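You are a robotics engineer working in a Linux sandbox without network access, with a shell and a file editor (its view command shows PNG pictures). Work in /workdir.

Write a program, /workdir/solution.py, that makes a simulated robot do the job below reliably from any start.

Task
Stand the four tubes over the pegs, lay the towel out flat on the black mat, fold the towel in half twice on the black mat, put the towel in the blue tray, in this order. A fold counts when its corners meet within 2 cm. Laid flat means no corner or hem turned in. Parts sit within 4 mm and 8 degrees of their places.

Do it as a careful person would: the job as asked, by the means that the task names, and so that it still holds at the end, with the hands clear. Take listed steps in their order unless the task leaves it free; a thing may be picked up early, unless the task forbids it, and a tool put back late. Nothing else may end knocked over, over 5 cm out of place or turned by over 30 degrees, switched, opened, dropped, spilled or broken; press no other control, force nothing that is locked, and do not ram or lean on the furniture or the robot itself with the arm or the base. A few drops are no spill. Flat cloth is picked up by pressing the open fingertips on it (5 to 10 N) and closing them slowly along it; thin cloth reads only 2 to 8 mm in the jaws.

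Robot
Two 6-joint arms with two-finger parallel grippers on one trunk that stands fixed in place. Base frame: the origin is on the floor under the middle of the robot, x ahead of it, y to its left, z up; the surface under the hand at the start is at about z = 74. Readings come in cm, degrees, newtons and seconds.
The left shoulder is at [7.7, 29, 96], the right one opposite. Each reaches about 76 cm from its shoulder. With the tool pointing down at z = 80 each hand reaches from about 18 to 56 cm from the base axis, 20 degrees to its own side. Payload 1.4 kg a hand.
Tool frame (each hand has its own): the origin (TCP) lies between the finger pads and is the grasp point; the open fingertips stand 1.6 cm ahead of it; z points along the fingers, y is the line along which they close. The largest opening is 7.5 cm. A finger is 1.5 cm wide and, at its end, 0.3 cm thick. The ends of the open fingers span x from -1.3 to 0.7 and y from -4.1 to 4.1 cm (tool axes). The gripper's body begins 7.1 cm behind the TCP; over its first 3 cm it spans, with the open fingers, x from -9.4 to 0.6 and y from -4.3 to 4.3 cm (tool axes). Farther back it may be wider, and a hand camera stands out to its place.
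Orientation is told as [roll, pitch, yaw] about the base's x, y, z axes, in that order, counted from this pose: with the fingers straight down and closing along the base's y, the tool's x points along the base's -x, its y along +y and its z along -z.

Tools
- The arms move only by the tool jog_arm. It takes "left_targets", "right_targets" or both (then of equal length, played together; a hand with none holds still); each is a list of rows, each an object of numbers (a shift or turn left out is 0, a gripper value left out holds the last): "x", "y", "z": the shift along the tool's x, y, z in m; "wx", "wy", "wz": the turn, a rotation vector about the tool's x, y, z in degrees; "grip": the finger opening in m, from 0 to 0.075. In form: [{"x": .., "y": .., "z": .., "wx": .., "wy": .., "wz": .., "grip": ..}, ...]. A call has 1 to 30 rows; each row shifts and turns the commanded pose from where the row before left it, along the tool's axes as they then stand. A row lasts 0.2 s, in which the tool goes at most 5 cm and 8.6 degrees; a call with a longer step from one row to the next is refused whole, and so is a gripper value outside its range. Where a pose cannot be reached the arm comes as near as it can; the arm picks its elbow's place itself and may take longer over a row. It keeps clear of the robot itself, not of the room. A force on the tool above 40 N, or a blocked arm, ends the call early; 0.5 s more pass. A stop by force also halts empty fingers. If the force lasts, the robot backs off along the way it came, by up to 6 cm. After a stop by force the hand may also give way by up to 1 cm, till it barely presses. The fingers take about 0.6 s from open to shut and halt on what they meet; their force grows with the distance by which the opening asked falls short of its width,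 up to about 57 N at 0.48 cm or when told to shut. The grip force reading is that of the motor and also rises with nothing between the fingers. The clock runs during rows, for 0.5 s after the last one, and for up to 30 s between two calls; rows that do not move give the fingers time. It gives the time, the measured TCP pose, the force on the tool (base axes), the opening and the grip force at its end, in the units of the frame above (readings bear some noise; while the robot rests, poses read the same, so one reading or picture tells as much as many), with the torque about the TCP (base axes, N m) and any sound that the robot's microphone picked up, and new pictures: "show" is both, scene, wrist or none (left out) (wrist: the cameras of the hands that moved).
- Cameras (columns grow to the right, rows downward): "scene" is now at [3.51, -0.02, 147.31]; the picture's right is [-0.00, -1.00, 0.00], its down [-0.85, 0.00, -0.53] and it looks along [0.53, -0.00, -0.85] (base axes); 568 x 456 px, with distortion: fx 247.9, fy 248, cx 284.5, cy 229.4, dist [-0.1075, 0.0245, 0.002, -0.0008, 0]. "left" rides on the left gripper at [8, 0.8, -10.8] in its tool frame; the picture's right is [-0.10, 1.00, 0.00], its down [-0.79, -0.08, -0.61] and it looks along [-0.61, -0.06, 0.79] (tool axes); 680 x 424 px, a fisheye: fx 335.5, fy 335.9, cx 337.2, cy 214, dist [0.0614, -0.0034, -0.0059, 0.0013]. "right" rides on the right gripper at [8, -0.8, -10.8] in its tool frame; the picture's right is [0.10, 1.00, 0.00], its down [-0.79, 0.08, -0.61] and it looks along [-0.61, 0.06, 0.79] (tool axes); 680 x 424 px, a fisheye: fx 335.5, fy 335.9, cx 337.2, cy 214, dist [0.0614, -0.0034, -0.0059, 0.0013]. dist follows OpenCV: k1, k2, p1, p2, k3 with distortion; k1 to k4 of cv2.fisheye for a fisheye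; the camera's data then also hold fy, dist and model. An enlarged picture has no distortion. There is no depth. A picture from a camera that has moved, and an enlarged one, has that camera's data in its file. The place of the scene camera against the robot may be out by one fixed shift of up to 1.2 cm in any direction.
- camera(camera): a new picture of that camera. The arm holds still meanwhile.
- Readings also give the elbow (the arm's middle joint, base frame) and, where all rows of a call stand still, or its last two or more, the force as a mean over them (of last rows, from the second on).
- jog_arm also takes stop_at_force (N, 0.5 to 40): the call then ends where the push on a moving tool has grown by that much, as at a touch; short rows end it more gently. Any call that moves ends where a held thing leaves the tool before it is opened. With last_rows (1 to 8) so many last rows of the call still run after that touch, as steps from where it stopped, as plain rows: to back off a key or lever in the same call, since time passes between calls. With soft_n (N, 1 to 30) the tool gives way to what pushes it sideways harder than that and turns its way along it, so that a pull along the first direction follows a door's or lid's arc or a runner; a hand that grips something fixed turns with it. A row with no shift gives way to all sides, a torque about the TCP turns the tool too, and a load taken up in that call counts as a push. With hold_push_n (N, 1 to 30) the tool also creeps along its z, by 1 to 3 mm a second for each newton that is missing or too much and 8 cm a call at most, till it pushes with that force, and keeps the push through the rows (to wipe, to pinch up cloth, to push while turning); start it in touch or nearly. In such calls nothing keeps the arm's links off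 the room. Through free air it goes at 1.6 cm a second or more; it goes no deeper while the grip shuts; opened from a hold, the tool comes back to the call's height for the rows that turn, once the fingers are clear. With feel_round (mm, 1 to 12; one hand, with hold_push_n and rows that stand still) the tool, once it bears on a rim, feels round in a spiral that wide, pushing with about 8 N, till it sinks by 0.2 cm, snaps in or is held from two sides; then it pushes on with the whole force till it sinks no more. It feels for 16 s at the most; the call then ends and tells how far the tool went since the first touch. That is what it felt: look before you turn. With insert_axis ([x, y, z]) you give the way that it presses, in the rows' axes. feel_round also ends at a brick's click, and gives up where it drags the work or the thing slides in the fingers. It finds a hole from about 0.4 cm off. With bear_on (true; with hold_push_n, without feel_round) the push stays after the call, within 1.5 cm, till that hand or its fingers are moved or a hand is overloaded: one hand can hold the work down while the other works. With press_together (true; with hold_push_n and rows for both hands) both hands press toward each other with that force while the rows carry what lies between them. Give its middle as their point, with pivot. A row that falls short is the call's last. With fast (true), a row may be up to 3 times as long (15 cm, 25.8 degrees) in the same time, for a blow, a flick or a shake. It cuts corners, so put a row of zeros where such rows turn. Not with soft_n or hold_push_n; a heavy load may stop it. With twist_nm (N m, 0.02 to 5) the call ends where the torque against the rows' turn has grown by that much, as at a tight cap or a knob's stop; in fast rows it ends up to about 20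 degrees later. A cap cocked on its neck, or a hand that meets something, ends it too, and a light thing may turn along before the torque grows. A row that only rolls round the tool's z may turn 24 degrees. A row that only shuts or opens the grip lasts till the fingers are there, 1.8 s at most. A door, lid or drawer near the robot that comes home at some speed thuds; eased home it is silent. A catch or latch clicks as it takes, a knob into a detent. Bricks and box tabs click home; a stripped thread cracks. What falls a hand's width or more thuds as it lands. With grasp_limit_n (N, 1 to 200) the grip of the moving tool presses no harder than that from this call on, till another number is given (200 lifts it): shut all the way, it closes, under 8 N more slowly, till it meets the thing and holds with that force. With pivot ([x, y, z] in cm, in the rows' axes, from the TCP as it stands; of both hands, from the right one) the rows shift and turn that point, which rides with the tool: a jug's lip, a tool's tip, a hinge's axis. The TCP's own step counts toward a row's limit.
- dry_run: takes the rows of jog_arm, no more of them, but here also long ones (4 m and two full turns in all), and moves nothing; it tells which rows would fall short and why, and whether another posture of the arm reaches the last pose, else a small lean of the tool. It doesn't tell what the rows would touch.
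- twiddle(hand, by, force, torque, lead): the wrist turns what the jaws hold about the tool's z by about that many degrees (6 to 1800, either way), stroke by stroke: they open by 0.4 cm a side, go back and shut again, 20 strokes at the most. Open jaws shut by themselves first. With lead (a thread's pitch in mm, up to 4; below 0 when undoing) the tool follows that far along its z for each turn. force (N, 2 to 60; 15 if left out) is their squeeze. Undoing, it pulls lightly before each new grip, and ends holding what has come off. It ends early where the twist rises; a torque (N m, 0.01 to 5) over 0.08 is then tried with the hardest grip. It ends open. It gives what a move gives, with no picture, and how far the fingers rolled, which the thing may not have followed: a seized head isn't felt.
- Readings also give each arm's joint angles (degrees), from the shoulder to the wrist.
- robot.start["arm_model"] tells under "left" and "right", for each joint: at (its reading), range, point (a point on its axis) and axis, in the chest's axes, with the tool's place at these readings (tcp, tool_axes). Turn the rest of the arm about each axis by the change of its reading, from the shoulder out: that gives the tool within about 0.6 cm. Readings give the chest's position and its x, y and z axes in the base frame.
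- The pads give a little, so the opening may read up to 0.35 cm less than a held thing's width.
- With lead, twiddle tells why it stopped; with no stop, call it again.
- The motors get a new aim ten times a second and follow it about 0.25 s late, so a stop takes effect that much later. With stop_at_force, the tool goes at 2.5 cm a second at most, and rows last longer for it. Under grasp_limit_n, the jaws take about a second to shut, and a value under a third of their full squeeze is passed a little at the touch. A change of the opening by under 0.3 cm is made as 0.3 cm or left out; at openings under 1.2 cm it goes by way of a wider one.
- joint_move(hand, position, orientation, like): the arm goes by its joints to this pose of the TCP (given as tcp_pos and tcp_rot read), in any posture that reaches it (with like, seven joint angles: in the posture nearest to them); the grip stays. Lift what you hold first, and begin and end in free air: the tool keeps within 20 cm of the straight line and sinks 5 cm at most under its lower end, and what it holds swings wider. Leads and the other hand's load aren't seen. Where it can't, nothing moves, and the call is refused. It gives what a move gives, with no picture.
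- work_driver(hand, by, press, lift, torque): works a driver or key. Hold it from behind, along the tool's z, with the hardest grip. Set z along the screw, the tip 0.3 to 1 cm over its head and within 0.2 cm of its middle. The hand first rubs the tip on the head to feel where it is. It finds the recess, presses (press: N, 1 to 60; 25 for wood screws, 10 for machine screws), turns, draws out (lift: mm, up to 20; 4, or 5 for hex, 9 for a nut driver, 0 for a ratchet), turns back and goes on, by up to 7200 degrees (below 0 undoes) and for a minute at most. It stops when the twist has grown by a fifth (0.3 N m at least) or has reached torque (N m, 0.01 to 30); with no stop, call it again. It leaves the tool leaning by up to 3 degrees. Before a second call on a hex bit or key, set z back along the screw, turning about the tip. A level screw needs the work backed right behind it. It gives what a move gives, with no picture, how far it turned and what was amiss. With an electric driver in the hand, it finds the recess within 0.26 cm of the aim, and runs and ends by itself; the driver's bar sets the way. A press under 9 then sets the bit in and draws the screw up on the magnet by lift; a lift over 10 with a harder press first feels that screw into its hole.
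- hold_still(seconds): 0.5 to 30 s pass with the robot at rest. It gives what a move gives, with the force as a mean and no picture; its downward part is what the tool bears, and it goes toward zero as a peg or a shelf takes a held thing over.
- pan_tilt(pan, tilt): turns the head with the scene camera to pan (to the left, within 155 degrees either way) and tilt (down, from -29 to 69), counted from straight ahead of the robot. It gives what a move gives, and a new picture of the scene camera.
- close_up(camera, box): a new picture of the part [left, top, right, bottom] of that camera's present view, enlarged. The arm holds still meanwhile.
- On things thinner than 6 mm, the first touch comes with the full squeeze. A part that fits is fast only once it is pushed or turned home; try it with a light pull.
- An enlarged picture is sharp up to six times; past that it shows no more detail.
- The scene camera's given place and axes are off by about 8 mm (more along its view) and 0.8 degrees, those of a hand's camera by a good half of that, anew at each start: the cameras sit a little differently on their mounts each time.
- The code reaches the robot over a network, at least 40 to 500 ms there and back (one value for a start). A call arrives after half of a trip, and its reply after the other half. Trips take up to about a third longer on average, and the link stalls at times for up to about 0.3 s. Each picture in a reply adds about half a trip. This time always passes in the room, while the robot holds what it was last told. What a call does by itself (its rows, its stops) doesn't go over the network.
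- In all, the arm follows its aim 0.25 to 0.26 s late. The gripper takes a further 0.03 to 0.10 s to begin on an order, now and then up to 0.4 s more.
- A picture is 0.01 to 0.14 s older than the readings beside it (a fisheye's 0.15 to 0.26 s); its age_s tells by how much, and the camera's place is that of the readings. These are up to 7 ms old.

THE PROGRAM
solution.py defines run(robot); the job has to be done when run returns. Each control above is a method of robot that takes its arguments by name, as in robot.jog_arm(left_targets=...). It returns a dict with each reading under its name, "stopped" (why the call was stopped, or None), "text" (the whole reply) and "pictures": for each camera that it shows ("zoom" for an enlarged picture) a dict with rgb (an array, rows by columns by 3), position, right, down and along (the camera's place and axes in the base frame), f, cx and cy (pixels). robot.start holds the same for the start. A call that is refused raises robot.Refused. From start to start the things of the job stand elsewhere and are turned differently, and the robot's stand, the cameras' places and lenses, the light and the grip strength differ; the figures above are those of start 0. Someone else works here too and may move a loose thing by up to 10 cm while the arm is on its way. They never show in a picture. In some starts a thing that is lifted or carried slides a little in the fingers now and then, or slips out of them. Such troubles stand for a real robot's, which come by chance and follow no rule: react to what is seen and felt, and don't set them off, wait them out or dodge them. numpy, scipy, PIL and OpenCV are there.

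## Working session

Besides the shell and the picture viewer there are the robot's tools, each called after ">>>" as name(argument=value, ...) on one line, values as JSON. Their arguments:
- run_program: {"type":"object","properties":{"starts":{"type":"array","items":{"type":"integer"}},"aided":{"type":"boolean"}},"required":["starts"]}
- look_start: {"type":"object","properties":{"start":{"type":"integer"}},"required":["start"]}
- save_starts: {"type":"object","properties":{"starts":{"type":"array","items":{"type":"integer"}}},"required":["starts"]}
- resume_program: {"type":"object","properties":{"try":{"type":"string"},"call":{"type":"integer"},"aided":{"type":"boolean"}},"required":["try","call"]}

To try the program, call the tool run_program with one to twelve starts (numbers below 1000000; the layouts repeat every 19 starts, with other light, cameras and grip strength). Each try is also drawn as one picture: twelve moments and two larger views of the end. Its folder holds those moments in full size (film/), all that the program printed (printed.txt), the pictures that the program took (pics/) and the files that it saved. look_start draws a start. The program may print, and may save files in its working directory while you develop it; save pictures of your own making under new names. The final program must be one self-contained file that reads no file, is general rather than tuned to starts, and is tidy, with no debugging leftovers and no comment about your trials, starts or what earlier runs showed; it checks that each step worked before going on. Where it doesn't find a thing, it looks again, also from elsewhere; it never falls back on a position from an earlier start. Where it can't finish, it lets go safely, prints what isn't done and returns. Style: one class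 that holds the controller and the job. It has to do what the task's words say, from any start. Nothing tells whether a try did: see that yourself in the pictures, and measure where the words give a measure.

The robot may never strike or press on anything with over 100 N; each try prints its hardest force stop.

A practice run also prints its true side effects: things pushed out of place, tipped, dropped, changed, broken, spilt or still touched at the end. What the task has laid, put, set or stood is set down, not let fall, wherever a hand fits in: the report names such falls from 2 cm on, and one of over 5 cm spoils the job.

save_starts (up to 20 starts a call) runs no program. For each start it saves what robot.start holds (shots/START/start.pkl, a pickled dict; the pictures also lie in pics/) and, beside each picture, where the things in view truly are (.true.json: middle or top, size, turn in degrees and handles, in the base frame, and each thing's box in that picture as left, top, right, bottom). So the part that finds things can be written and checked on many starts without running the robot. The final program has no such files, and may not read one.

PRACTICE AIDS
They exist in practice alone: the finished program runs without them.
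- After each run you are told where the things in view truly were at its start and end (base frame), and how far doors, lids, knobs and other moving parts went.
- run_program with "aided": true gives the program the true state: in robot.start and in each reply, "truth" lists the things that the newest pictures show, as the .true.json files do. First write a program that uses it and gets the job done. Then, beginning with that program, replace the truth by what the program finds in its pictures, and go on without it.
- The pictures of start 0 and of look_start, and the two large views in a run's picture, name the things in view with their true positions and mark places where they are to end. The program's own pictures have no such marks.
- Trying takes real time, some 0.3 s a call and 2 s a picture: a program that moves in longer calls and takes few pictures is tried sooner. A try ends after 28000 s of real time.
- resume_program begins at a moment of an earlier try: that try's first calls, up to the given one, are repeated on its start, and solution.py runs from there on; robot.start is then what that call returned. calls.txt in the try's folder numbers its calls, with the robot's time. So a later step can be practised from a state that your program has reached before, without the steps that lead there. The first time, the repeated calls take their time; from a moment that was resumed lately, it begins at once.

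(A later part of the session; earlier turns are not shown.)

View /workdir/pics/m.png

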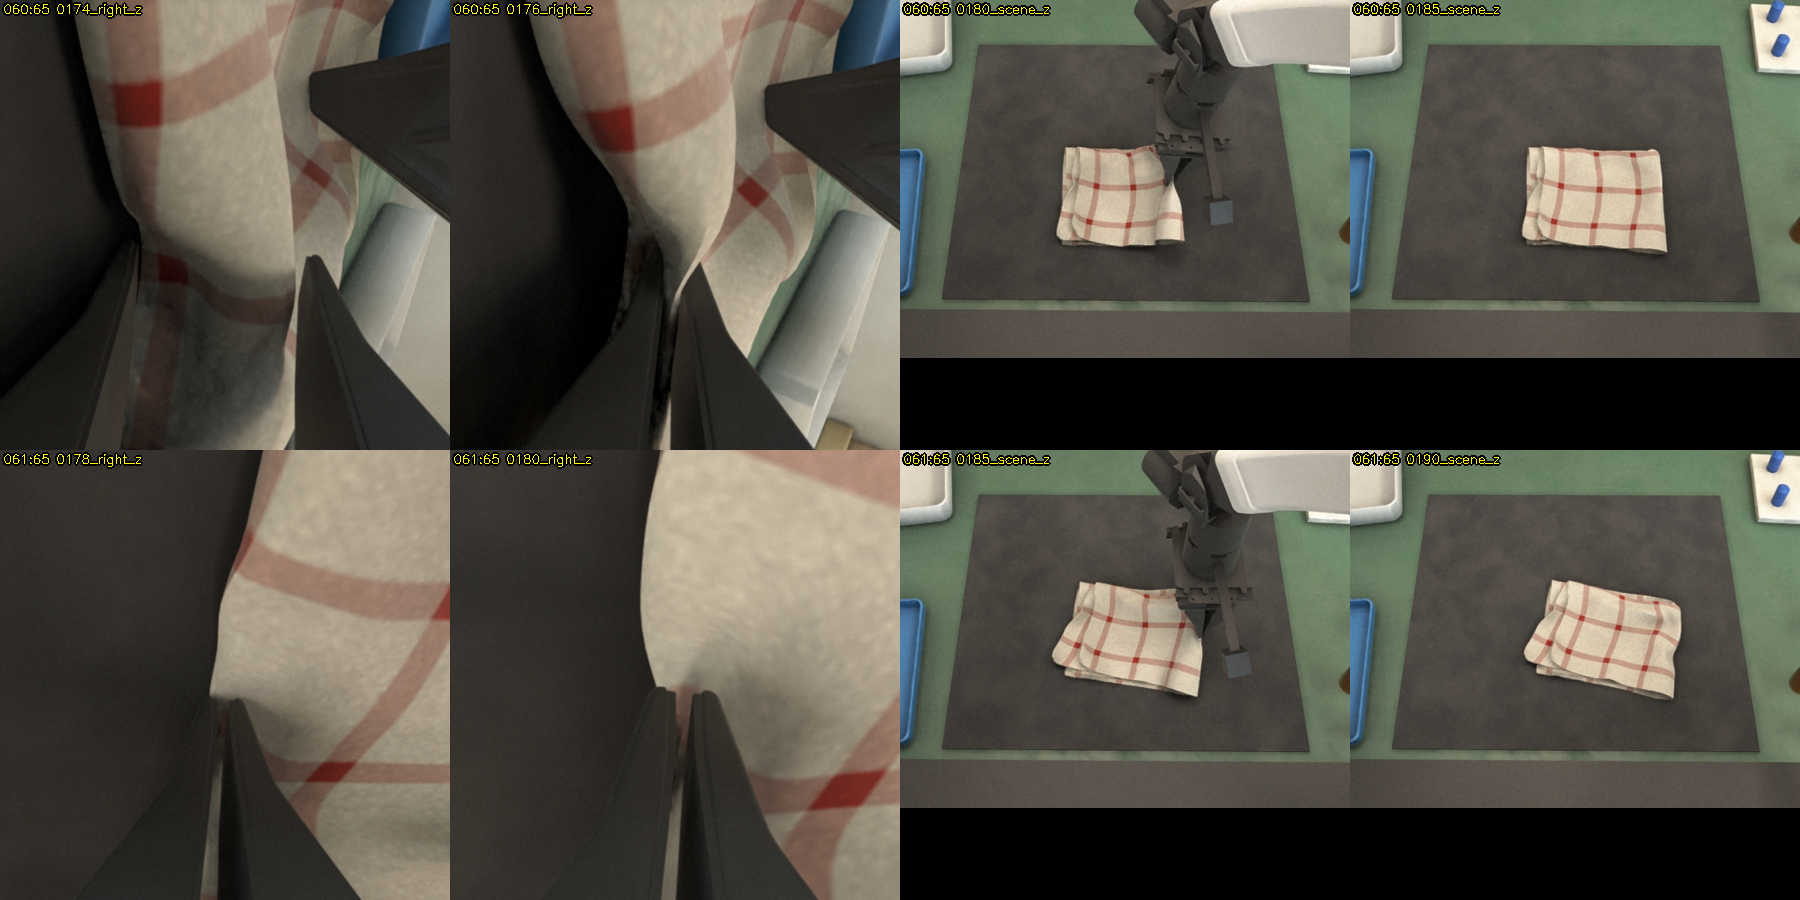

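```bash
cd /workdir; wc -l src/*.py dev/mixin.py dev/fold_lib.py; cat src/a_head.py src/b_geom.py src/c_motion.py
```

```text
   92 src/a_head.py
  175 src/b_geom.py
  139 src/c_motion.py
  214 src/d_cam.py
  117 src/e_tubes_see.py
  129 src/f_tubes.py
   81 src/g_cloth_see.py
  156 src/h_cloth.py
   85 dev/mixin.py
   36 dev/fold_lib.py
 1224 total
"""Stand four tubes over the pegs, spread the towel, fold it twice and put it in the tray.

Lengths are in cm and angles in degrees.  A pose is (position, 3 x 3 axes) of a hand's TCP.
"""
import itertools

import cv2
import numpy as np
from scipy import ndimage
from scipy.optimize import least_squares
from scipy.spatial.transform import Rotation

HANDS = ("left", "right")
OTHER = {"left": "right", "right": "left"}
SIDE = {"left": 1, "right": -1}
AHEAD, LEFT, UP = np.eye(3)
FINGERS_DOWN = np.diag([-1.0, 1.0, -1.0])

# The arm, with the joints in the order: yaw, shoulder, elbow, wrist pitch, wrist side, roll.
ARM_BASE = {"left": np.array([6.0, 30.0, 96.0]), "right": np.array([6.0, -30.0, 96.0])}
SHOULDER, UPPER_ARM, FOREARM, WRIST, HAND = 2.0, 26.4, (24.5, 6.0), 7.4, np.array([4.4, 0, 16.63])
LINKS = (([0, 0, 0], 2, 1, 0), ([SHOULDER, 0, 0], 1, 1, 0), ([0, 0, UPPER_ARM], 1, 1, 90),  # offset, axis, sign, zero
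         ([FOREARM[0], 0, FOREARM[1]], 1, 1, 90), ([0, 0, -WRIST], 0, 1, 0), ([0, 0, 0], 2, -1, 0))
JOINT_LOW = np.array([-140.0, -75.0, 15.0, -88.0, -88.0, -118.0])
JOINT_HIGH = np.array([140.0, 118.0, 175.0, 88.0, 88.0, 118.0])
FRICTION = np.array([0.35, 1.3, 0.9, 0.75, 0.9, 0.8])  # how far a moving joint trails its aim
SAG = np.array([0.0, 0.2, 0.0, 0.1, 0.0, 0.0])
LAG = np.array([0.0, 0.0, 0.0, 0.7, 0.5, 0.5])  # in rows: the wrist follows later than the arm
STIFFNESS = np.array([80.0, 80.0, 80.0, 10.0, 10.0, 10.0])  # N m / rad
ROW_NAMES, ROW_LIMITS = ("x", "y", "z", "wx", "wy", "wz"), np.array([0.0495, 8.5])
FINGERTIP = np.array([0.0, 0.0, 1.6])
# The robot's shape: balls that hold hand, forearm and upper arm, points on the hand's body and
# camera (both in the tool's axes), and the rounded front edge (x, z, radius) of its plate.
HAND_BALLS = np.array([[0, 0, 0], [-4.4, 0, -9], [8, 0, -10.8], [-4.4, 0, -17]])
BALL_SIZES = np.r_[3.5, 7.7, 3.5, 6.5, [6.0] * 3, 8.0, [3.0] * 7]
HAND_SKIN = np.array([*itertools.product((-9.4, -6, -2.7, 0.6), (-4.3, -1.4, 1.4, 4.3), (-7.1,)),
                      *itertools.product((-9.4, 0.6), (-4.3, -1.4, 1.4, 4.3), (-10, -13)),
                      *itertools.product((6, 10), (-2.5, 0, 2.5), (-12.6, -9))])
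FINGER_SKIN = np.array([[x, side * (3 - z / 4), z] for side in (1, -1) for z in (1.6, -0.5, -2.5, -4.5, -6.5)
                        for x in (0.5, min(z, 0) - 1)])
PLATE_EDGE = (14.1, 82.3, 3.5)
PLATE_TOP = np.array([[15, 15, 86], [15, -15, 86], [7, -15, 86], [7, 15, 86]])
ROOM = 2.0  # what is wanted round the arm
# What the hand hides of its own camera's picture, and how unsure the calibrated figures are.
OWN_HAND = np.array([[60, 424], [85, 310], [165, 200], [235, 148], [280, 148], [275, 315],
                     [395, 315], [395, 148], [450, 148], [520, 200], [600, 310], [620, 424]])
ARM_DOUBT = np.r_[2, 2, 2, 3, 3, 3, 0.5, 0.5, 1.2, 1.2, 1.2, 0.3, 0.3, 0.3, 0.3, 0.3, 0.5, 0.4, 0.4, 0.4]
SCENE_DOUBT = np.r_[1.0, 1.0, 1.2, 0.8, 0.8, 0.8]
# Postures over the mat for calibrating: ahead, outward, height; heading inward, lean, tip inward.
CALIBRATION = ((-19, 18, 20, -20, 10, 30), (-7, 12, 11, -20, -30, 10), (-5, 1, 11, -30, -20, 10),
               (-8, 6, 11, -50, 20, 30), (6, 7, 11, 0, 20, 0), (-16, -2, 20, 30, 10, 0),
               (3, 17, 14, 110, 20, -10), (-17, 16, 14, 70, -20, -10))

TABLE_Z, MAT_Z = 74.0, 74.3
BASE_Z = 75.45  # of the drainer
TUBE = np.array([[0, 1.33], [6.25, 1.33], [6.5, 1.13]])  # rings: height, radius
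PEG = np.array([[0, 0.85], [3.2, 0.85], [3.6, 0.45]])
PEG_SPACING = 6.0
CELL = 0.1  # of plan views
GREY = 60.0  # pictures are balanced so that the robot's own dark grey has this value
TOWEL = (32.5, 24.5)  # length and width
HEM = (1.1, 3.6)  # how far the outermost red stripes may be from the towel's edges
FLING = 14.0  # cm a row: so fast that the cloth's free edge trails behind


class Unfinished(Exception):
    """A step could not be done."""


class Blocked(Unfinished):
    """A hand met something, or lost what it held."""


class Job:
    """The controller and the job."""

    def __init__(self, robot):
        self.robot = robot
        self.now = dict(robot.start)
        self.arm_error = {hand: np.zeros(len(ARM_DOUBT)) for hand in HANDS}
        self.scene_error = np.zeros(6)
        self.gains = {}
        self.sightings = []
        self.mat = None  # x, y, yaw, half depth, half width
        self.wall = np.inf  # its y
        self.obstacles = []  # upright cylinders: x, y, radius, top
        self.sent, self.goal, self.lead = {}, {}, {}
        self.tube = None  # foot and axis, in the tool's axes, of the tube that is held
        self.tabs = {}  # how the cloth lies in each hand that holds it
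        turns = np.stack(self.every(*[np.arange(-96, 97, 12)] * 3), -1)
        self.nudges = Rotation.from_rotvec(turns[self.length(turns) < 100], degrees=True).as_matrix()

    # ------------------------------------------------------------------ geometry

    @staticmethod
    def turn(vector):
        """Rotation matrix of a rotation vector."""
        return cv2.Rodrigues(np.radians(np.asarray(vector, float)))[0]

    @staticmethod
    def turn_between(a, b):
        """Rotation vector, in the axes a, that leads from the axes a to the axes b."""
        return Rotation.from_matrix(np.swapaxes(a, -1, -2) @ b).as_rotvec(degrees=True)

    @staticmethod
    def angle_between(a, b):
        return np.degrees(np.arccos(np.clip(((a * b).sum((-2, -1)) - 1) / 2, -1, 1)))

    @staticmethod
    def about(axis, angle):
        """Rotation matrices for angles about the x, y or z axis (0, 1 or 2)."""
        c, s = np.cos(np.radians(angle)), np.sin(np.radians(angle))
        i, j = (axis + 1) % 3, (axis + 2) % 3
        m = np.zeros(np.shape(angle) + (3, 3))
        m[..., axis, axis], m[..., i, i], m[..., j, j], m[..., j, i], m[..., i, j] = 1, c, c, s, -s
        return m

    @staticmethod
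    def length(v):
        return np.linalg.norm(v, axis=-1)

    def unit(self, v):
        return np.asarray(v, float) / (self.length(v)[..., None] + 1e-12)

    @staticmethod
    def heading(v):
        return np.degrees(np.arctan2(v[..., 1], v[..., 0]))

    def level(self, heading):
        """Level unit vector with this heading."""
        return self.about(2, heading)[..., 0]

    @staticmethod
    def every(*ranges):
        """All combinations of the values, as one flat array for each range."""
        return [values.ravel() for values in np.meshgrid(*ranges, indexing="ij")]

    def axes(self, heading=0.0, lean=0.0, side=0.0):
        """Tool axes: the fingers lean from straight down toward the heading, then to its left."""
        return self.about(2, heading) @ self.about(1, np.negative(lean)) @ self.about(0, side) @ FINGERS_DOWN

    def chain(self, hand, q):
        """Nominal pose at the joint angles q, and each joint's point and axis."""
        p, frame, points, spins = ARM_BASE[hand] + 0 * q[..., :3], np.eye(3), [], []
        for joint, (offset, axis, sign, zero) in enumerate(LINKS):
            p = p + frame @ offset
            frame = frame @ self.about(axis, sign * (q[..., joint] - zero))
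            points.append(p)
            spins.append(sign * frame[..., axis])
        frame = frame @ FINGERS_DOWN
        return (p + frame @ HAND, frame), np.stack(points, -2), np.stack(spins, -2)

    def solve(self, hand, pose):
        """Nominal joint angles for a pose; out of reach the elbow comes out under its limit."""
        p, frame = pose
        wrist = p - frame @ HAND - ARM_BASE[hand]
        yaw = self.heading(wrist)
        frame = self.about(2, -yaw) @ frame
        side, pitch = np.arcsin(np.clip(frame[..., 1, 2], -1, 1)), np.arctan2(frame[..., 0, 2], -frame[..., 2, 2])
        roll = np.arctan2(frame[..., 1, 0], frame[..., 1, 1])
        r = self.length(wrist[..., :2]) - SHOULDER - WRIST * np.sin(pitch)
        h = wrist[..., 2] + WRIST * np.cos(pitch)
        fore = np.hypot(*FOREARM)
        c = (r * r + h * h - UPPER_ARM ** 2 - fore ** 2) / (2 * UPPER_ARM * fore)
        bend = np.arccos(np.clip(c, -1, 1))
        shoulder = np.arctan2(r, h) - np.arctan2(fore * np.sin(bend), UPPER_ARM + fore * np.cos(bend))
        elbow = bend + np.arctan2(FOREARM[1], FOREARM[0])
        shoulder, elbow, pitch, side, roll = np.degrees([shoulder, elbow, pitch, side, roll])
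        beyond = 100 * np.maximum(c - 1, 0)
        return np.stack([yaw, shoulder, elbow - beyond, 180 - pitch - shoulder - elbow, side, roll], -1)

    @staticmethod
    def joint_errors(q, error):
        """True less read joint angles: fixed offsets, and the bending under the arm's weight."""
        upper, fore = np.sin(np.radians(q[..., 1:2])), np.sin(np.radians(q[..., 1:2] + q[..., 2:3] - 14))
        return error[:6] + error[6] * (upper + fore) * np.eye(6)[1] + error[7] * fore * np.eye(6)[2]

    def true_pose(self, hand, q, error=None):
        """Where the hand really is when its joints read q."""
        error = self.arm_error[hand] if error is None else error
        p, frame = self.chain(hand, q + self.joint_errors(q, error))[0]
        tilt = self.turn(error[11:14])
        return ARM_BASE[hand] + error[8:11] + (p - ARM_BASE[hand]) @ tilt.T, tilt @ frame

    def joints_for(self, hand, pose):
        """The joint readings at which the hand really has this pose."""
        error = self.arm_error[hand]
        tilt = self.turn(error[11:14])
        q = self.solve(hand, (ARM_BASE[hand] + (pose[0] - ARM_BASE[hand] - error[8:11]) @ tilt, tilt.T @ pose[1]))
        return q - self.joint_errors(q, error)

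    def joints(self, hand):
        q = np.delete(np.array(self.now[hand + "_joint angles"], float), 2) - [0, 0, 0, 0, 90, 0]
        return q * ([-1, 1, 1, 1, 1, -1] if hand == "left" else [1, 1, 1, 1, -1, 1])

    def pose(self, hand):
        return self.true_pose(hand, self.joints(hand))

    def aim(self, hand):
        """The pose that the hand was last sent to."""
        return self.true_pose(hand, self.goal[hand])

    @staticmethod
    def at_tip(tip, frame):
        """The pose that puts the fingertips at a point."""
        return np.asarray(tip, float) - frame @ FINGERTIP, frame

    def tip(self, hand):
        p, frame = self.pose(hand)
        return p + frame @ FINGERTIP

    def bearing(self, hand, point):
        return self.heading(point - ARM_BASE[hand])

    # ------------------------------------------------------------- room to move

    @staticmethod
    def carried(pose, points):
        """Where points that are given in the tool's axes lie at a pose."""
        return pose[0][..., None, :] + points @ np.swapaxes(pose[1], -1, -2)

    def balls(self, hand, q):
        """The middles of the balls (BALL_SIZES) that hold the hand, the forearm and the upper arm."""
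        pose, points, _ = self.chain(hand, q)
        shoulder, elbow, wrist = np.moveaxis(points[..., 1:4, :], -2, 0)
        return np.concatenate([self.carried(pose, HAND_BALLS), np.linspace(wrist, elbow, 4, axis=-2),
                               np.linspace(elbow, shoulder, 7, axis=-2)], -2)

    def gap(self, balls, others, sizes=BALL_SIZES, other_sizes=BALL_SIZES):
        between = self.length(balls[..., :, None, :] - others[..., None, :, :])
        return (between - sizes[:, None] - other_sizes).min((-2, -1))

    def room(self, hand, pose, other=None):
        """How far, in cm, the arm at poses stays from its limits, the robot, the wall and what is on the table.

        other is the pose of the other hand, where that one matters.
        """
        q = self.joints_for(hand, pose)
        balls, skin = self.balls(hand, q), self.carried(pose, HAND_SKIN)
        plate = np.hypot(np.maximum(balls[..., :4, 0] - PLATE_EDGE[0], 0), balls[..., :4, 2] - PLATE_EDGE[1])
        rooms = [np.minimum(q - JOINT_LOW, JOINT_HIGH - q).min(-1) / 3,
                 (plate - PLATE_EDGE[2] - BALL_SIZES[:4]).min(-1),
                 self.gap(balls[..., :4, :], balls[..., 8:, :], BALL_SIZES[:4], BALL_SIZES[8:]),
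                 (self.wall - balls[..., 1] - BALL_SIZES).min(-1),
                 skin[..., 2].min(-1) - TABLE_Z]
        skin = np.concatenate([skin, self.carried(pose, FINGER_SKIN)], -2)
        for x, y, radius, top in self.obstacles:
            apart = np.maximum(self.length(skin[..., :2] - [x, y]) - radius, skin[..., 2] - top).min(-1)
            rooms.append(np.where(self.length(pose[0][..., :2] - [x, y]) < 1.5, np.inf, apart))  # between the fingers
        if other is not None:
            rooms.append(self.gap(balls, self.balls(OTHER[hand], self.joints_for(OTHER[hand], other))))
        return np.min(rooms, axis=0)

    def best(self, hand, tips, frames, cost, other=None):
        """The number of the cheapest of the axes with room at all its fingertip points, and that room."""
        room = np.min([self.room(hand, self.at_tip(tip, frames), other) for tip in tips], axis=0)
        number = np.argmin(cost + 40 * np.maximum(ROOM - room, 0))
        return number, room[number]

    def easy(self, hand, tip, frame, before=None):
        """The fingertips at a point, with axes that have room and are near to the given ones."""
        cost = self.angle_between(np.eye(3), self.nudges)
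        frames = frame @ self.nudges
        if before is not None:
            cost = cost + 0.5 * self.angle_between(before, frames)
        return self.at_tip(tip, frames[self.best(hand, [tip], frames, cost)[0]])

    # -------------------------------------------------------------------- motion

    def call(self, tool, **arguments):
        reply = getattr(self.robot, tool)(**arguments)
        self.now.update(reply)
        return reply

    def swing(self, hand, q):
        """Go to joint angles by the robot's own joint move, which also tells what it aims at; True if it got there."""
        p, frame = self.chain(hand, q)[0]
        angles = Rotation.from_matrix(frame @ FINGERS_DOWN).as_euler("xyz", degrees=True)
        try:
            there = not self.call("joint_move", hand=hand, position=p.tolist(), orientation=angles.tolist())["stopped"]
        except self.robot.Refused:
            there = False
        self.sent[hand] = q if there else self.joints(hand)
        return there

    def take_over(self, hand, q):
        """Start afresh from joint angles."""
        self.swing(hand, q)
        self.goal[hand], self.lead[hand] = self.sent[hand], np.zeros(6)

    def send(self, aims, grips=None, fast=False):
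        """Play joint aims (hand: list) and openings (hand: one number, or one for each of the first aims)."""
        path, firsts = [dict(self.sent)], []
        for aim in zip(*aims.values()):
            for parts in itertools.count(1):
                steps = {hand: np.linspace(path[-1][hand], q, parts + 1) for hand, q in zip(aims, aim)}
                if all(np.all(self.length(self.rows(hand, steps[hand]).reshape(-1, 2, 3)) < ROW_LIMITS * (3 if fast else 1))
                       for hand in aims):
                    break
            firsts.append(len(path) - 1)
            path += [{hand: steps[hand][i + 1] for hand in aims} for i in range(parts)]
        rows = {hand: [dict(zip(ROW_NAMES, row)) for row in self.rows(hand, np.array([q[hand] for q in path])).tolist()]
                for hand in aims}
        for hand, openings in (grips or {}).items():
            for first, opening in zip(firsts, np.atleast_1d(openings)):
                rows[hand][first]["grip"] = float(opening) / 100
        for first in range(0, len(path) - 1, 30):
            reply = self.call("jog_arm", fast=fast, **{hand + "_targets": rows[hand][first:first + 30] for hand in aims})
            self.sent.update(path[:first + 31][-1])
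            short = [hand for hand in aims if hand + " hand out of reach" in reply["text"]]
            if reply["stopped"] or not all(self.swing(hand, self.sent[hand]) for hand in short):
                for hand in aims:
                    self.take_over(hand, self.joints(hand))
                raise Blocked(reply["stopped"] or "a pose was out of reach")

    def rows(self, hand, path):
        """The rows of jog_arm that lead along a path of joint angles."""
        p, frames = self.chain(hand, path)[0]
        shifts = np.einsum("nij,ni->nj", frames[:-1], np.diff(p, axis=0)) / 100
        return np.c_[shifts, self.turn_between(frames[:-1], frames[1:])]

    def follow(self, paths, grips=None, fast=False, press=0.0):
        """Follow paths of joint angles, each joint's aim leading it by its friction and its lag.

        press is the force (N) with which the fingertips are to bear down meanwhile.
        """
        aims = {hand: [] for hand in paths}
        for hand, path in paths.items():
            for q in np.clip([*path, path[-1]], JOINT_LOW + 1, JOINT_HIGH - 1):
                change, self.goal[hand] = q - self.goal[hand], q
                self.lead[hand] = np.clip(self.lead[hand] + 6 * change, -FRICTION, FRICTION)
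                (p, frame), points, spins = self.chain(hand, q)
                torque = np.cross(spins, p + frame @ FINGERTIP - points) @ UP * -press / 100
                ahead = self.lead[hand] + np.clip(LAG * change, -6, 6) + np.degrees(torque / STIFFNESS)
                aims[hand].append(np.clip(q + ahead - SAG, JOINT_LOW, JOINT_HIGH))
        self.send(aims, grips, fast)

    def line(self, a, b, count):
        turn = self.turn_between(a[1], b[1])
        return [(a[0] + (b[0] - a[0]) * s, a[1] @ self.turn(turn * s))
                for s in np.arange(1, count + 1) / count]

    def glide(self, ways, step=3.5, grips=None):
        """Move hands together in straight lines through their lists of poses."""
        at = {hand: self.aim(hand) for hand in ways}
        paths = {hand: [] for hand in ways}
        for poses in zip(*ways.values()):
            to = dict(zip(ways, poses))
            count = 1 + int(max(max(self.length(to[hand][0] - at[hand][0]) / step,
                                    self.angle_between(at[hand][1], to[hand][1]) / max(7.5, 1.7 * step)) for hand in ways))
            for hand in ways:
                paths[hand] += [self.joints_for(hand, pose) for pose in self.line(at[hand], to[hand], count)]
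            at = to
        self.follow(paths, grips, fast=step > 5)

    def move(self, hand, *poses, step=3.5, grip=None):
        self.glide({hand: poses}, step, None if grip is None else {hand: grip})

    def sweep(self, poses, grip=None):
        """Move hands (hand: pose) through free air, evenly in their joints, in an arch if need be."""
        ends = {hand: np.array([self.goal[hand], self.joints_for(hand, pose)]) for hand, pose in poses.items()}
        count = max(int(np.ptp(ends[hand], axis=0).max() / 15) + 2 for hand in ends)
        arch = np.sin(np.linspace(0, np.pi, count + 1))[:, None] * UP
        paths = {}
        for hand in ends:
            p, frame = self.true_pose(hand, np.linspace(*ends[hand], count + 1))
            p[:, 2] = np.maximum(p[:, 2], np.linspace(p[0, 2], p[-1, 2], count + 1))
            ways = (p + np.arange(0, 13, 3)[:, None, None] * arch, frame)
            room = np.minimum(self.room(hand, (ways[0], np.broadcast_to(frame, (5, *frame.shape)))), ROOM)
            paths[hand] = self.joints_for(hand, (ways[0][np.argmax(room.sum(1).round(1))], frame))[1:]
        self.follow(paths, None if grip is None else dict.fromkeys(paths, grip))

    def settle(self, *hands, within=0.2, tries=4):
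        """Nudge the joints that friction has left short, till the hands are where they were sent."""
        for _ in range(tries):
            aims = {}
            for hand in hands:
                (p, frame), (goal, goal_frame) = self.pose(hand), self.aim(hand)
                if max(np.linalg.norm(p - goal), np.linalg.norm(self.turn_between(frame, goal_frame)) / 6) < within:
                    continue
                short, lead = self.goal[hand] - self.joints(hand), self.lead[hand]
                pushing = short * lead > 0
                nudged = np.where(pushing, np.sign(short) * np.maximum(np.abs(lead + short), 0.8 * FRICTION),
                                  0.8 * FRICTION * np.sign(short))
                self.lead[hand] = np.clip(np.where(np.abs(short) > within / 2, nudged, lead),
                                          -2.5 * FRICTION, 2.5 * FRICTION)
                aims[hand] = [np.clip(self.goal[hand] + self.lead[hand] - SAG, JOINT_LOW, JOINT_HIGH)]
            if not aims:
                return
            self.send(aims)

    def grip(self, openings):
        """Open or shut fingers (hand: opening) while the hands stand."""
        self.send({hand: [self.sent[hand]] for hand in openings}, openings)

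    def squeeze(self, hands, force):
        """Limit how hard, and so how fast, the fingers shut."""
        for hand in hands:
            self.call("jog_arm", grasp_limit_n=force, **{hand + "_targets": [{"x": 0}]})

    def parked(self, hand):
        return ARM_BASE[hand] + [13.5, -1 if hand == "left" else -5, 0], self.axes(-15 if hand == "left" else -5)

    def park(self, *hands):
        self.sweep({hand: self.parked(hand) for hand in hands})
```

```bash
cd /workdir; cat src/d_cam.py src/e_tubes_see.py
```

```text
    # ------------------------------------------------------------------- cameras

    def look(self, camera, box=None):
        """A new picture, whole or of a box, with the camera's calibrated place."""
        if box is None:
            picture = self.call("camera", camera=camera)["pictures"][camera]
        else:
            picture = self.call("close_up", camera=camera, box=[int(v) for v in box])["pictures"]["zoom"]
        told = (np.array(picture["position"]), np.column_stack([picture[k] for k in ("right", "down", "along")]))
        view = dict(picture, camera=camera, told=told, joints=None if camera == "scene" else self.joints(camera))
        view["place"] = self.camera_place(view, self.scene_error if camera == "scene" else self.arm_error[camera])
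        if camera not in self.gains:
            self.gains[camera] = GREY / self.own_grey(view)
        view["rgb"] = (picture["rgb"] * self.gains[camera]).astype(np.float32)
        return view

    def own_grey(self, view):
        """The colour that the robot's own dark grey, its plate or its fingers, has in a whole picture."""
        part = np.zeros(view["rgb"].shape[:2], np.uint8)
        cv2.fillPoly(part, [self.project(view, PLATE_TOP).astype(int) if view["camera"] == "scene" else OWN_HAND], 1)
        return np.median(view["rgb"][ndimage.binary_erosion(part, iterations=8)], axis=0)

    def camera_place(self, view, error):
        p, frame = view["told"]
        if view["camera"] != "scene":
            read, read_frame = self.chain(view["camera"], view["joints"])[0]
            true, true_frame = self.true_pose(view["camera"], view["joints"], error)
            shift = true_frame @ read_frame.T
            p, frame = true + shift @ (p - read), shift @ frame
        return p + frame @ error[-6:-3], frame @ self.turn(error[-3:])

    @staticmethod
    def project(view, points):
        """Pixels of points."""
        local = (np.asarray(points, float) - view["place"][0]) @ view["place"][1]
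        x, y, z = np.moveaxis(local, -1, 0)
        k, model = view.get("dist"), view.get("model")
        if model == "fisheye":
            r = np.hypot(x, y) + 1e-9
            angle = np.arctan2(r, z)
            scale = angle * np.polyval([*k[::-1], 1], angle ** 2) / r
            x, y = x * scale, y * scale
        else:
            x, y = x / np.maximum(z, 1e-3), y / np.maximum(z, 1e-3)
        if model == "radial":
            r2 = x * x + y * y
            scale = np.polyval([k[4], k[1], k[0], 1], r2)
            x, y = (x * scale + 2 * k[2] * x * y + k[3] * (r2 + 2 * x * x),
                    y * scale + k[2] * (r2 + 2 * y * y) + 2 * k[3] * x * y)
        return np.stack([view["cx"] + view["f"] * x, view["cy"] + view.get("fy", view["f"]) * y], -1)

    def rays(self, view, pixels):
        """Directions of pixels, in the camera's own axes."""
        flat = np.asarray(pixels, float).reshape(-1, 1, 2)
        matrix = np.array([[view["f"], 0, view["cx"]], [0, view.get("fy", view["f"]), view["cy"]], [0, 0, 1.0]])
        undo = cv2.fisheye.undistortPoints if view.get("model") == "fisheye" else cv2.undistortPoints
        xy = undo(flat, matrix, np.array(view.get("dist", np.zeros(5)), float)).reshape(np.shape(pixels))
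        return self.unit(np.concatenate([xy, np.ones_like(xy[..., :1])], -1))

    def at_height(self, view, pixels, z):
        """The points at the height z that pixels show."""
        p, frame = view["place"]
        d = self.rays(view, pixels) @ frame.T
        return p + d * ((z - p[2]) / np.minimum(d[..., 2], -1e-3))[..., None]

    def close_look(self, view, points):
        """An enlarged picture, from the camera of a whole view, that takes in the points."""
        height, width = view["rgb"].shape[:2]
        pixels = self.project(view, points)
        middle = (pixels.min(0) + pixels.max(0)) / 2
        half = np.maximum(np.ptp(pixels, axis=0) / 2, 30)
        low, high = np.maximum(middle - half, 0), np.minimum(middle + half, [width, height])
        return self.look(view["camera"], [*low, *high])

    @staticmethod
    def tints(rgb, blur=1.0):
        """Brightness, and the log ratios of green to red and of green to blue."""
        r, g, b = np.moveaxis(cv2.GaussianBlur(np.maximum(rgb, 0), (0, 0), blur) + 4, -1, 0)
        return g, np.log(g / r), np.log(g / b)

    def table_and_grey(self, rgb):
        light, over_red, over_blue = self.tints(rgb)
        green = over_red + over_blue
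        table = (green > 0.24) & (over_red > 0.1) & (over_blue > 0.02)
        grey = (np.abs(green) < 0.16) & (np.abs(over_red - over_blue) < 0.3) & (light < 2.1 * GREY)
        return ndimage.binary_opening(table), ndimage.binary_opening(grey)

    def table_top(self, view):
        """Where a picture shows the table's green, and all that lies within its outline."""
        table = self.largest(self.table_and_grey(view["rgb"])[0])
        within = np.zeros(table.shape, np.uint8)
        if table.any():
            cv2.fillConvexPoly(within, cv2.convexHull(np.argwhere(table)[:, ::-1].copy()), 1)
        return table, within > 0

    # --------------------------------------------------------------- calibration

    def mat_corners(self, mat=None, grow=0.0):
        x, y, yaw, depth, width = self.mat if mat is None else mat
        signs = np.array([[1, -1, 0], [1, 1, 0], [-1, 1, 0], [-1, -1, 0]])
        return [x, y, MAT_Z] + (signs * [depth + grow, width + grow, 0]) @ self.turn([0, 0, yaw]).T

    def find_mat(self, view):
        """The mat is the largest dark patch that the table's green surrounds."""
        dark = self.table_and_grey(view["rgb"])[1] & self.table_top(view)[1]
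        patch = self.largest(ndimage.binary_opening(dark, iterations=4))
        if patch.sum() < 2000:
            return None
        points = self.at_height(view, np.argwhere(patch)[:, ::-1], MAT_Z)[:, :2].astype(np.float32)
        (x, y), size, yaw = cv2.minAreaRect(points)
        quarters = int(round(yaw / 90))
        return np.array([x, y, yaw - 90 * quarters, *np.roll(size, quarters) / 2])

    @staticmethod
    def largest(mask):
        labels, count = ndimage.label(mask)
        return labels == 1 + np.argmax(np.bincount(labels.ravel())[1:]) if count else mask

    def mat_edges(self, view):
        """Rays to the mat's edges in a picture, as a list of (edge's number, rays)."""
        table, grey = self.table_and_grey(view["rgb"])
        green = self.tints(view["rgb"])[0]
        slope = np.stack([cv2.Sobel(green, cv2.CV_32F, 1, 0), cv2.Sobel(green, cv2.CV_32F, 0, 1)], -1) / 8
        steep = np.linalg.norm(slope, axis=-1)
        usable = np.pad(np.ones(np.subtract(steep.shape, 14), np.uint8), 7)
        if view.get("model") == "fisheye":
            cv2.fillPoly(usable, [OWN_HAND], 0)
        rows, columns = np.nonzero(usable & (steep > 2))
        across = np.round(5 * self.unit(slope[rows, columns])).astype(int)
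        between = table[rows + across[:, 1], columns + across[:, 0]] & grey[rows - across[:, 1], columns - across[:, 0]]
        rows, columns = rows[between], columns[between]
        if len(rows) < 50:
            return []
        pixels, out, here = np.c_[columns, rows], self.unit(slope[rows, columns]), steep[rows, columns]
        before, after = (ndimage.map_coordinates(steep, (pixels + s * out).T[::-1], order=1) for s in (-1, 1))
        crest = (here > before) & (here >= after)
        pixels = (pixels + out * (0.5 * (before - after) / (before - 2 * here + after - 1e-6))[:, None])[crest]
        rays, outer = self.rays(view, pixels), self.rays(view, pixels + out[crest])
        corners = (self.mat_corners() - view["place"][0]) @ view["place"][1]
        inward = self.unit(np.cross(np.roll(corners, -1, 0), corners))
        within = (rays @ inward.T > -0.17).all(1)
        found, dice = [], np.random.default_rng(0)
        for edge, normal in enumerate(inward):
            mine = rays[within & (np.abs(rays @ normal) < 0.17) & (self.unit(outer - rays) @ normal < -0.85)]
            if len(mine) < 40:
                continue
            planes = self.unit(np.cross(*mine[dice.integers(len(mine), size=(2, 150))]))
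            hits = (np.abs(planes @ mine.T) * view["f"] < 0.7) & (np.abs(planes @ normal) > 0.98)[:, None]
            mine = mine[hits[hits.sum(1).argmax()]]
            if len(mine) >= 40:
                _, along, plane = np.linalg.svd(mine, full_matrices=False)[2]
                ends = mine[np.argsort(mine @ along)[[len(mine) // 8, -len(mine) // 8]]]
                found.append((edge, ends - np.outer(ends @ plane, plane)))
        return found

    def sight_mat(self, view):
        edges = self.mat_edges(view)
        self.sightings.append(({k: view[k] for k in ("camera", "told", "joints")}, edges))
        return len(edges)

    def adjust(self):
        """Fit the mat and the errors of arms and cameras to all sightings of the mat's edges."""
        size = len(ARM_DOUBT)
        doubt = np.r_[ARM_DOUBT, ARM_DOUBT, SCENE_DOUBT]

        def split(x):
            return {"left": x[:size], "right": x[size:2 * size], "scene": x[2 * size:-5]}, x[-5:]

        def misses(x):
            errors, mat = split(x)
            corners, out = self.mat_corners(mat), []
            for view, edges in self.sightings:
                p, frame = self.camera_place(view, errors[view["camera"]])
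                sides = np.roll(corners, -1, 0) - corners
                facing = np.cross(sides, p - corners)[:, 2:] < 0  # there the mat's foot is seen
                normals = self.unit(np.cross(corners - facing * UP * (MAT_Z - TABLE_Z) - p, sides)) @ frame
                noise = 0.0005 if view["camera"] == "scene" else 0.004
                out += [rays @ normals[edge] / noise for edge, rays in edges]
            out = np.concatenate(out)
            return np.r_[out / (1 + (out / 3) ** 2) ** 0.25, x[:-5] / doubt, (mat - self.mat) / 5]

        start = np.r_[self.arm_error["left"], self.arm_error["right"], self.scene_error, self.mat]
        errors, self.mat = split(least_squares(misses, start, method="lm", ftol=1e-4).x)
        self.scene_error = errors.pop("scene")
        self.arm_error = errors

    def calibrate(self):
        """Show the mat to every camera from several postures and fit the robot's errors to it."""
        for hand in HANDS:
            self.take_over(hand, self.joints_for(hand, self.parked(hand)))
        for pan in (0, 10, -10):
            self.call("pan_tilt", pan=pan, tilt=58)
            self.call("hold_still", seconds=0.5)
            self.overview = self.look("scene")
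            self.mat = self.find_mat(self.overview)
            if self.mat is not None:
                break
        else:
            raise Unfinished("the mat was not found")
        self.sight_mat(self.close_look(self.overview, self.mat_corners(grow=3)))
        for hand, side in zip(HANDS, (1, -1)):
            for dx, dy, z, heading, lean, tip in CALIBRATION:
                p = np.array([self.mat[0] + dx, self.mat[1] + side * dy, TABLE_Z + z])
                pose = p, self.axes(-side * heading, lean, -side * tip)
                if self.room(hand, pose) > 0.7:
                    self.sweep({hand: pose}, grip=7.5)
                    self.call("hold_still", seconds=0.5)
                    self.sight_mat(self.look(hand))
            self.park(hand)
        self.adjust()
        self.overview["place"] = self.camera_place(self.overview, self.scene_error)
        green = np.argwhere(self.table_top(self.overview)[0])[:, ::-1]
        self.wall = np.percentile(self.at_height(self.overview, green, TABLE_Z)[:, 1], 99.8)


    # ------------------------------------------------------------ seeing the tubes

    def hull(self, view, profile, foot, axis=UP):
        """Pixels on the rings (height, radius) of a round thing."""
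        ring = self.level(np.arange(0, 360, 10)) @ Rotation.align_vectors([axis], [UP])[0].as_matrix().T
        return self.project(view, (foot + profile[:, :1, None] * axis + profile[:, 1:, None] * ring).reshape(-1, 3))

    def amber(self, view):
        """How much more amber than blue each pixel is."""
        _, over_red, over_blue = self.tints(view["rgb"])
        return over_blue - over_red

    def fit_round(self, view, shade, profile, foot, axis, doubt):
        """Fit a round thing to the edges at which a shade falls off: its foot, its axis and how much of it was seen.

        doubt tells how far off its position and its two tilts may be.
        """
        square = Rotation.align_vectors([axis], [UP])[0].as_matrix()

        def placed(x):
            return foot + x[:3], square @ self.turn([*x[3:], 0]) @ UP

        per_cm, x = view["f"] / self.length(foot - view["place"][0]), np.zeros(5)
        colours = np.sqrt(np.moveaxis(cv2.GaussianBlur(view["rgb"], (0, 0), 1), -1, 0) / GREY)
        for reach in (1.2, 0.6, 0.3, 0.15, 0.1):
            pixels = self.hull(view, profile, *placed(x))
            order = cv2.convexHull(pixels.astype(np.float32), returnPoints=False).ravel()
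            sides = np.diff(pixels[np.r_[order, order[0]]], axis=0)
            way = np.r_[0, np.cumsum(self.length(sides))]
            side, part = np.divmod(np.interp(np.arange(100) / 100 * way[-1], way, np.arange(len(way))), 1)
            side = side.astype(int)
            out = self.unit(sides[side]) @ [[0, -1], [1, 0]]

            def rim(x):
                corners = self.hull(view, profile, *placed(x))[order]
                return corners[side] + part[:, None] * (np.roll(corners, -1, 0) - corners)[side]

            steps = np.arange(-reach, reach, 0.02) * per_cm
            lines = rim(x)[:, None] + steps[:, None] * out[:, None]
            values = [ndimage.map_coordinates(image, lines.T[::-1], order=1, cval=np.nan).T for image in (shade, *colours)]
            fall, *changes = np.nan_to_num(-ndimage.gaussian_filter1d(values, 1.5, order=1, mode="nearest"))
            if reach < 0.5:
                fall = np.linalg.norm(changes, axis=0) * np.linspace(0.7, 1.3, len(steps))
            edges, seen = lines[np.arange(100), fall.argmax(1)], fall.max(1) > 0.025

            def misses(x):
                miss = ((rim(x) - edges) * out).sum(1)[seen] / per_cm / (reach / 4)
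                return np.r_[0.25 * miss / (1 + miss ** 2) ** 0.35, x / doubt]

            x = least_squares(misses, x, method="lm", ftol=1e-4).x
        return *placed(x), np.mean(seen & (np.abs(((rim(x) - edges) * out).sum(1)) < 0.04 * per_cm))

    def fit_tube(self, view, foot, axis=UP, doubt=(1, 1, 0.01, 0.01, 0.01)):
        """Foot, axis and share seen of a tube that is near the given place, or None if there is none."""
        amber = self.amber(view)
        foot, axis, seen = self.fit_round(view, np.clip(amber, 0, 1.3), TUBE, foot, axis, doubt)
        return (foot, axis, seen) if self.share(view, amber > 0.6, foot + np.outer(range(1, 7), axis)) > 0.3 else None

    def fit_peg(self, view, foot, doubt=(1, 1, 0.01, 0.01, 0.01)):
        """The foot of a free peg that is near the given place, or None if there is none."""
        blue = -self.amber(view)
        foot = self.fit_round(view, np.clip(blue, -0.2, 1), PEG, foot, UP, doubt)[0]
        return foot if self.share(view, blue > 0.5, foot + np.outer([1, 1.7, 2.4, 3.1], UP)) > 0.45 else None

    def find_pegs(self, view):
        """The feet of the four pegs, told from the drainer's white base; none if that is not seen."""
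        light, over_red, over_blue = self.tints(view["rgb"])
        table, around = self.table_top(view)
        white = (light > 1.3 * np.median(light[table])) & (np.abs(over_red) < 0.1) & (np.abs(over_blue) < 0.17)
        base = self.largest(ndimage.binary_opening(white & around, iterations=2))
        if not base.any():
            return []
        points = self.at_height(view, np.argwhere(base)[:, ::-1], BASE_Z - 0.4)[:, :2].astype(np.float32)
        middle, size, yaw = cv2.minAreaRect(points)
        if not 10 < min(size) <= max(size) < 14.5:
            return []
        return list([*middle, BASE_Z] + PEG_SPACING / np.sqrt(2) * self.level(yaw + np.arange(45, 360, 90)))

    def share(self, view, mask, points):
        """Which share of sets of points a mask covers."""
        pixels = np.moveaxis(self.project(view, points), -1, 0)[::-1]
        return ndimage.map_coordinates(mask.astype(np.float32), pixels, order=1).mean(-1)

    def see_tubes(self):
        """A new look at the bench: the free pegs, and the feet of the tubes that stand on the table."""
        x, y = self.every(np.arange(17, 82, 0.3), self.mat[1] - np.arange(8, 47, 0.3))
        grid = np.c_[x, y, np.full(len(x), TABLE_Z)]
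        view = self.close_look(self.overview, np.r_[grid, grid + 8 * UP])
        amber, (_, over_red, over_blue) = self.amber(view), self.tints(view["rgb"])
        brown = ndimage.binary_closing((over_red < -0.22) & (amber > 0.7), iterations=2)
        glass = np.where(brown, 1, np.where(amber > 0.12, 0.45, -1))
        inner = (np.arange(0.8, 6, 1)[:, None, None] * UP + 0.7 * self.level(np.arange(0, 360, 60))).reshape(-1, 3)
        spots, free, tubes, self.obstacles = self.find_pegs(view), [], [], []

        def explain(foot):
            foot = (self.fit_tube(view, foot) or [foot])[0]
            hull = cv2.convexHull(self.hull(view, TUBE + [0, 0.15], foot).astype(np.int32))
            cv2.fillConvexPoly(glass, hull, 0.4)
            self.obstacles.append((*foot[:2], TUBE[0, 1], foot[2] + TUBE[-1, 0]))
            return foot

        for spot in spots:
            foot = self.fit_peg(view, spot)
            if foot is not None:
                free.append(foot)
                self.obstacles.append((*foot[:2], PEG[0, 1], BASE_Z + PEG[-1, 0]))
            elif self.share(view, brown, spot + inner[6:]) > 0.5:
                explain(spot)
        covered = len(self.obstacles) - len(free)
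        grid = grid[self.share(view, brown, grid[:, None] + 2 * UP) * self.share(view, self.table_top(view)[1], grid[:, None]) > 0]
        for _ in range(4 if len(grid) else 0):
            beyond = self.share(view, glass, grid[:, None] + np.outer([-2.8, 9.3], UP))
            score = self.share(view, glass, grid[:, None] + inner) - 0.05 * beyond
            if score.max() > 0.56:
                tubes.append(explain(grid[score.argmax()]))
        return dict(covered=covered, pegs=free, tubes=tubes, view=view, glass=glass)
```

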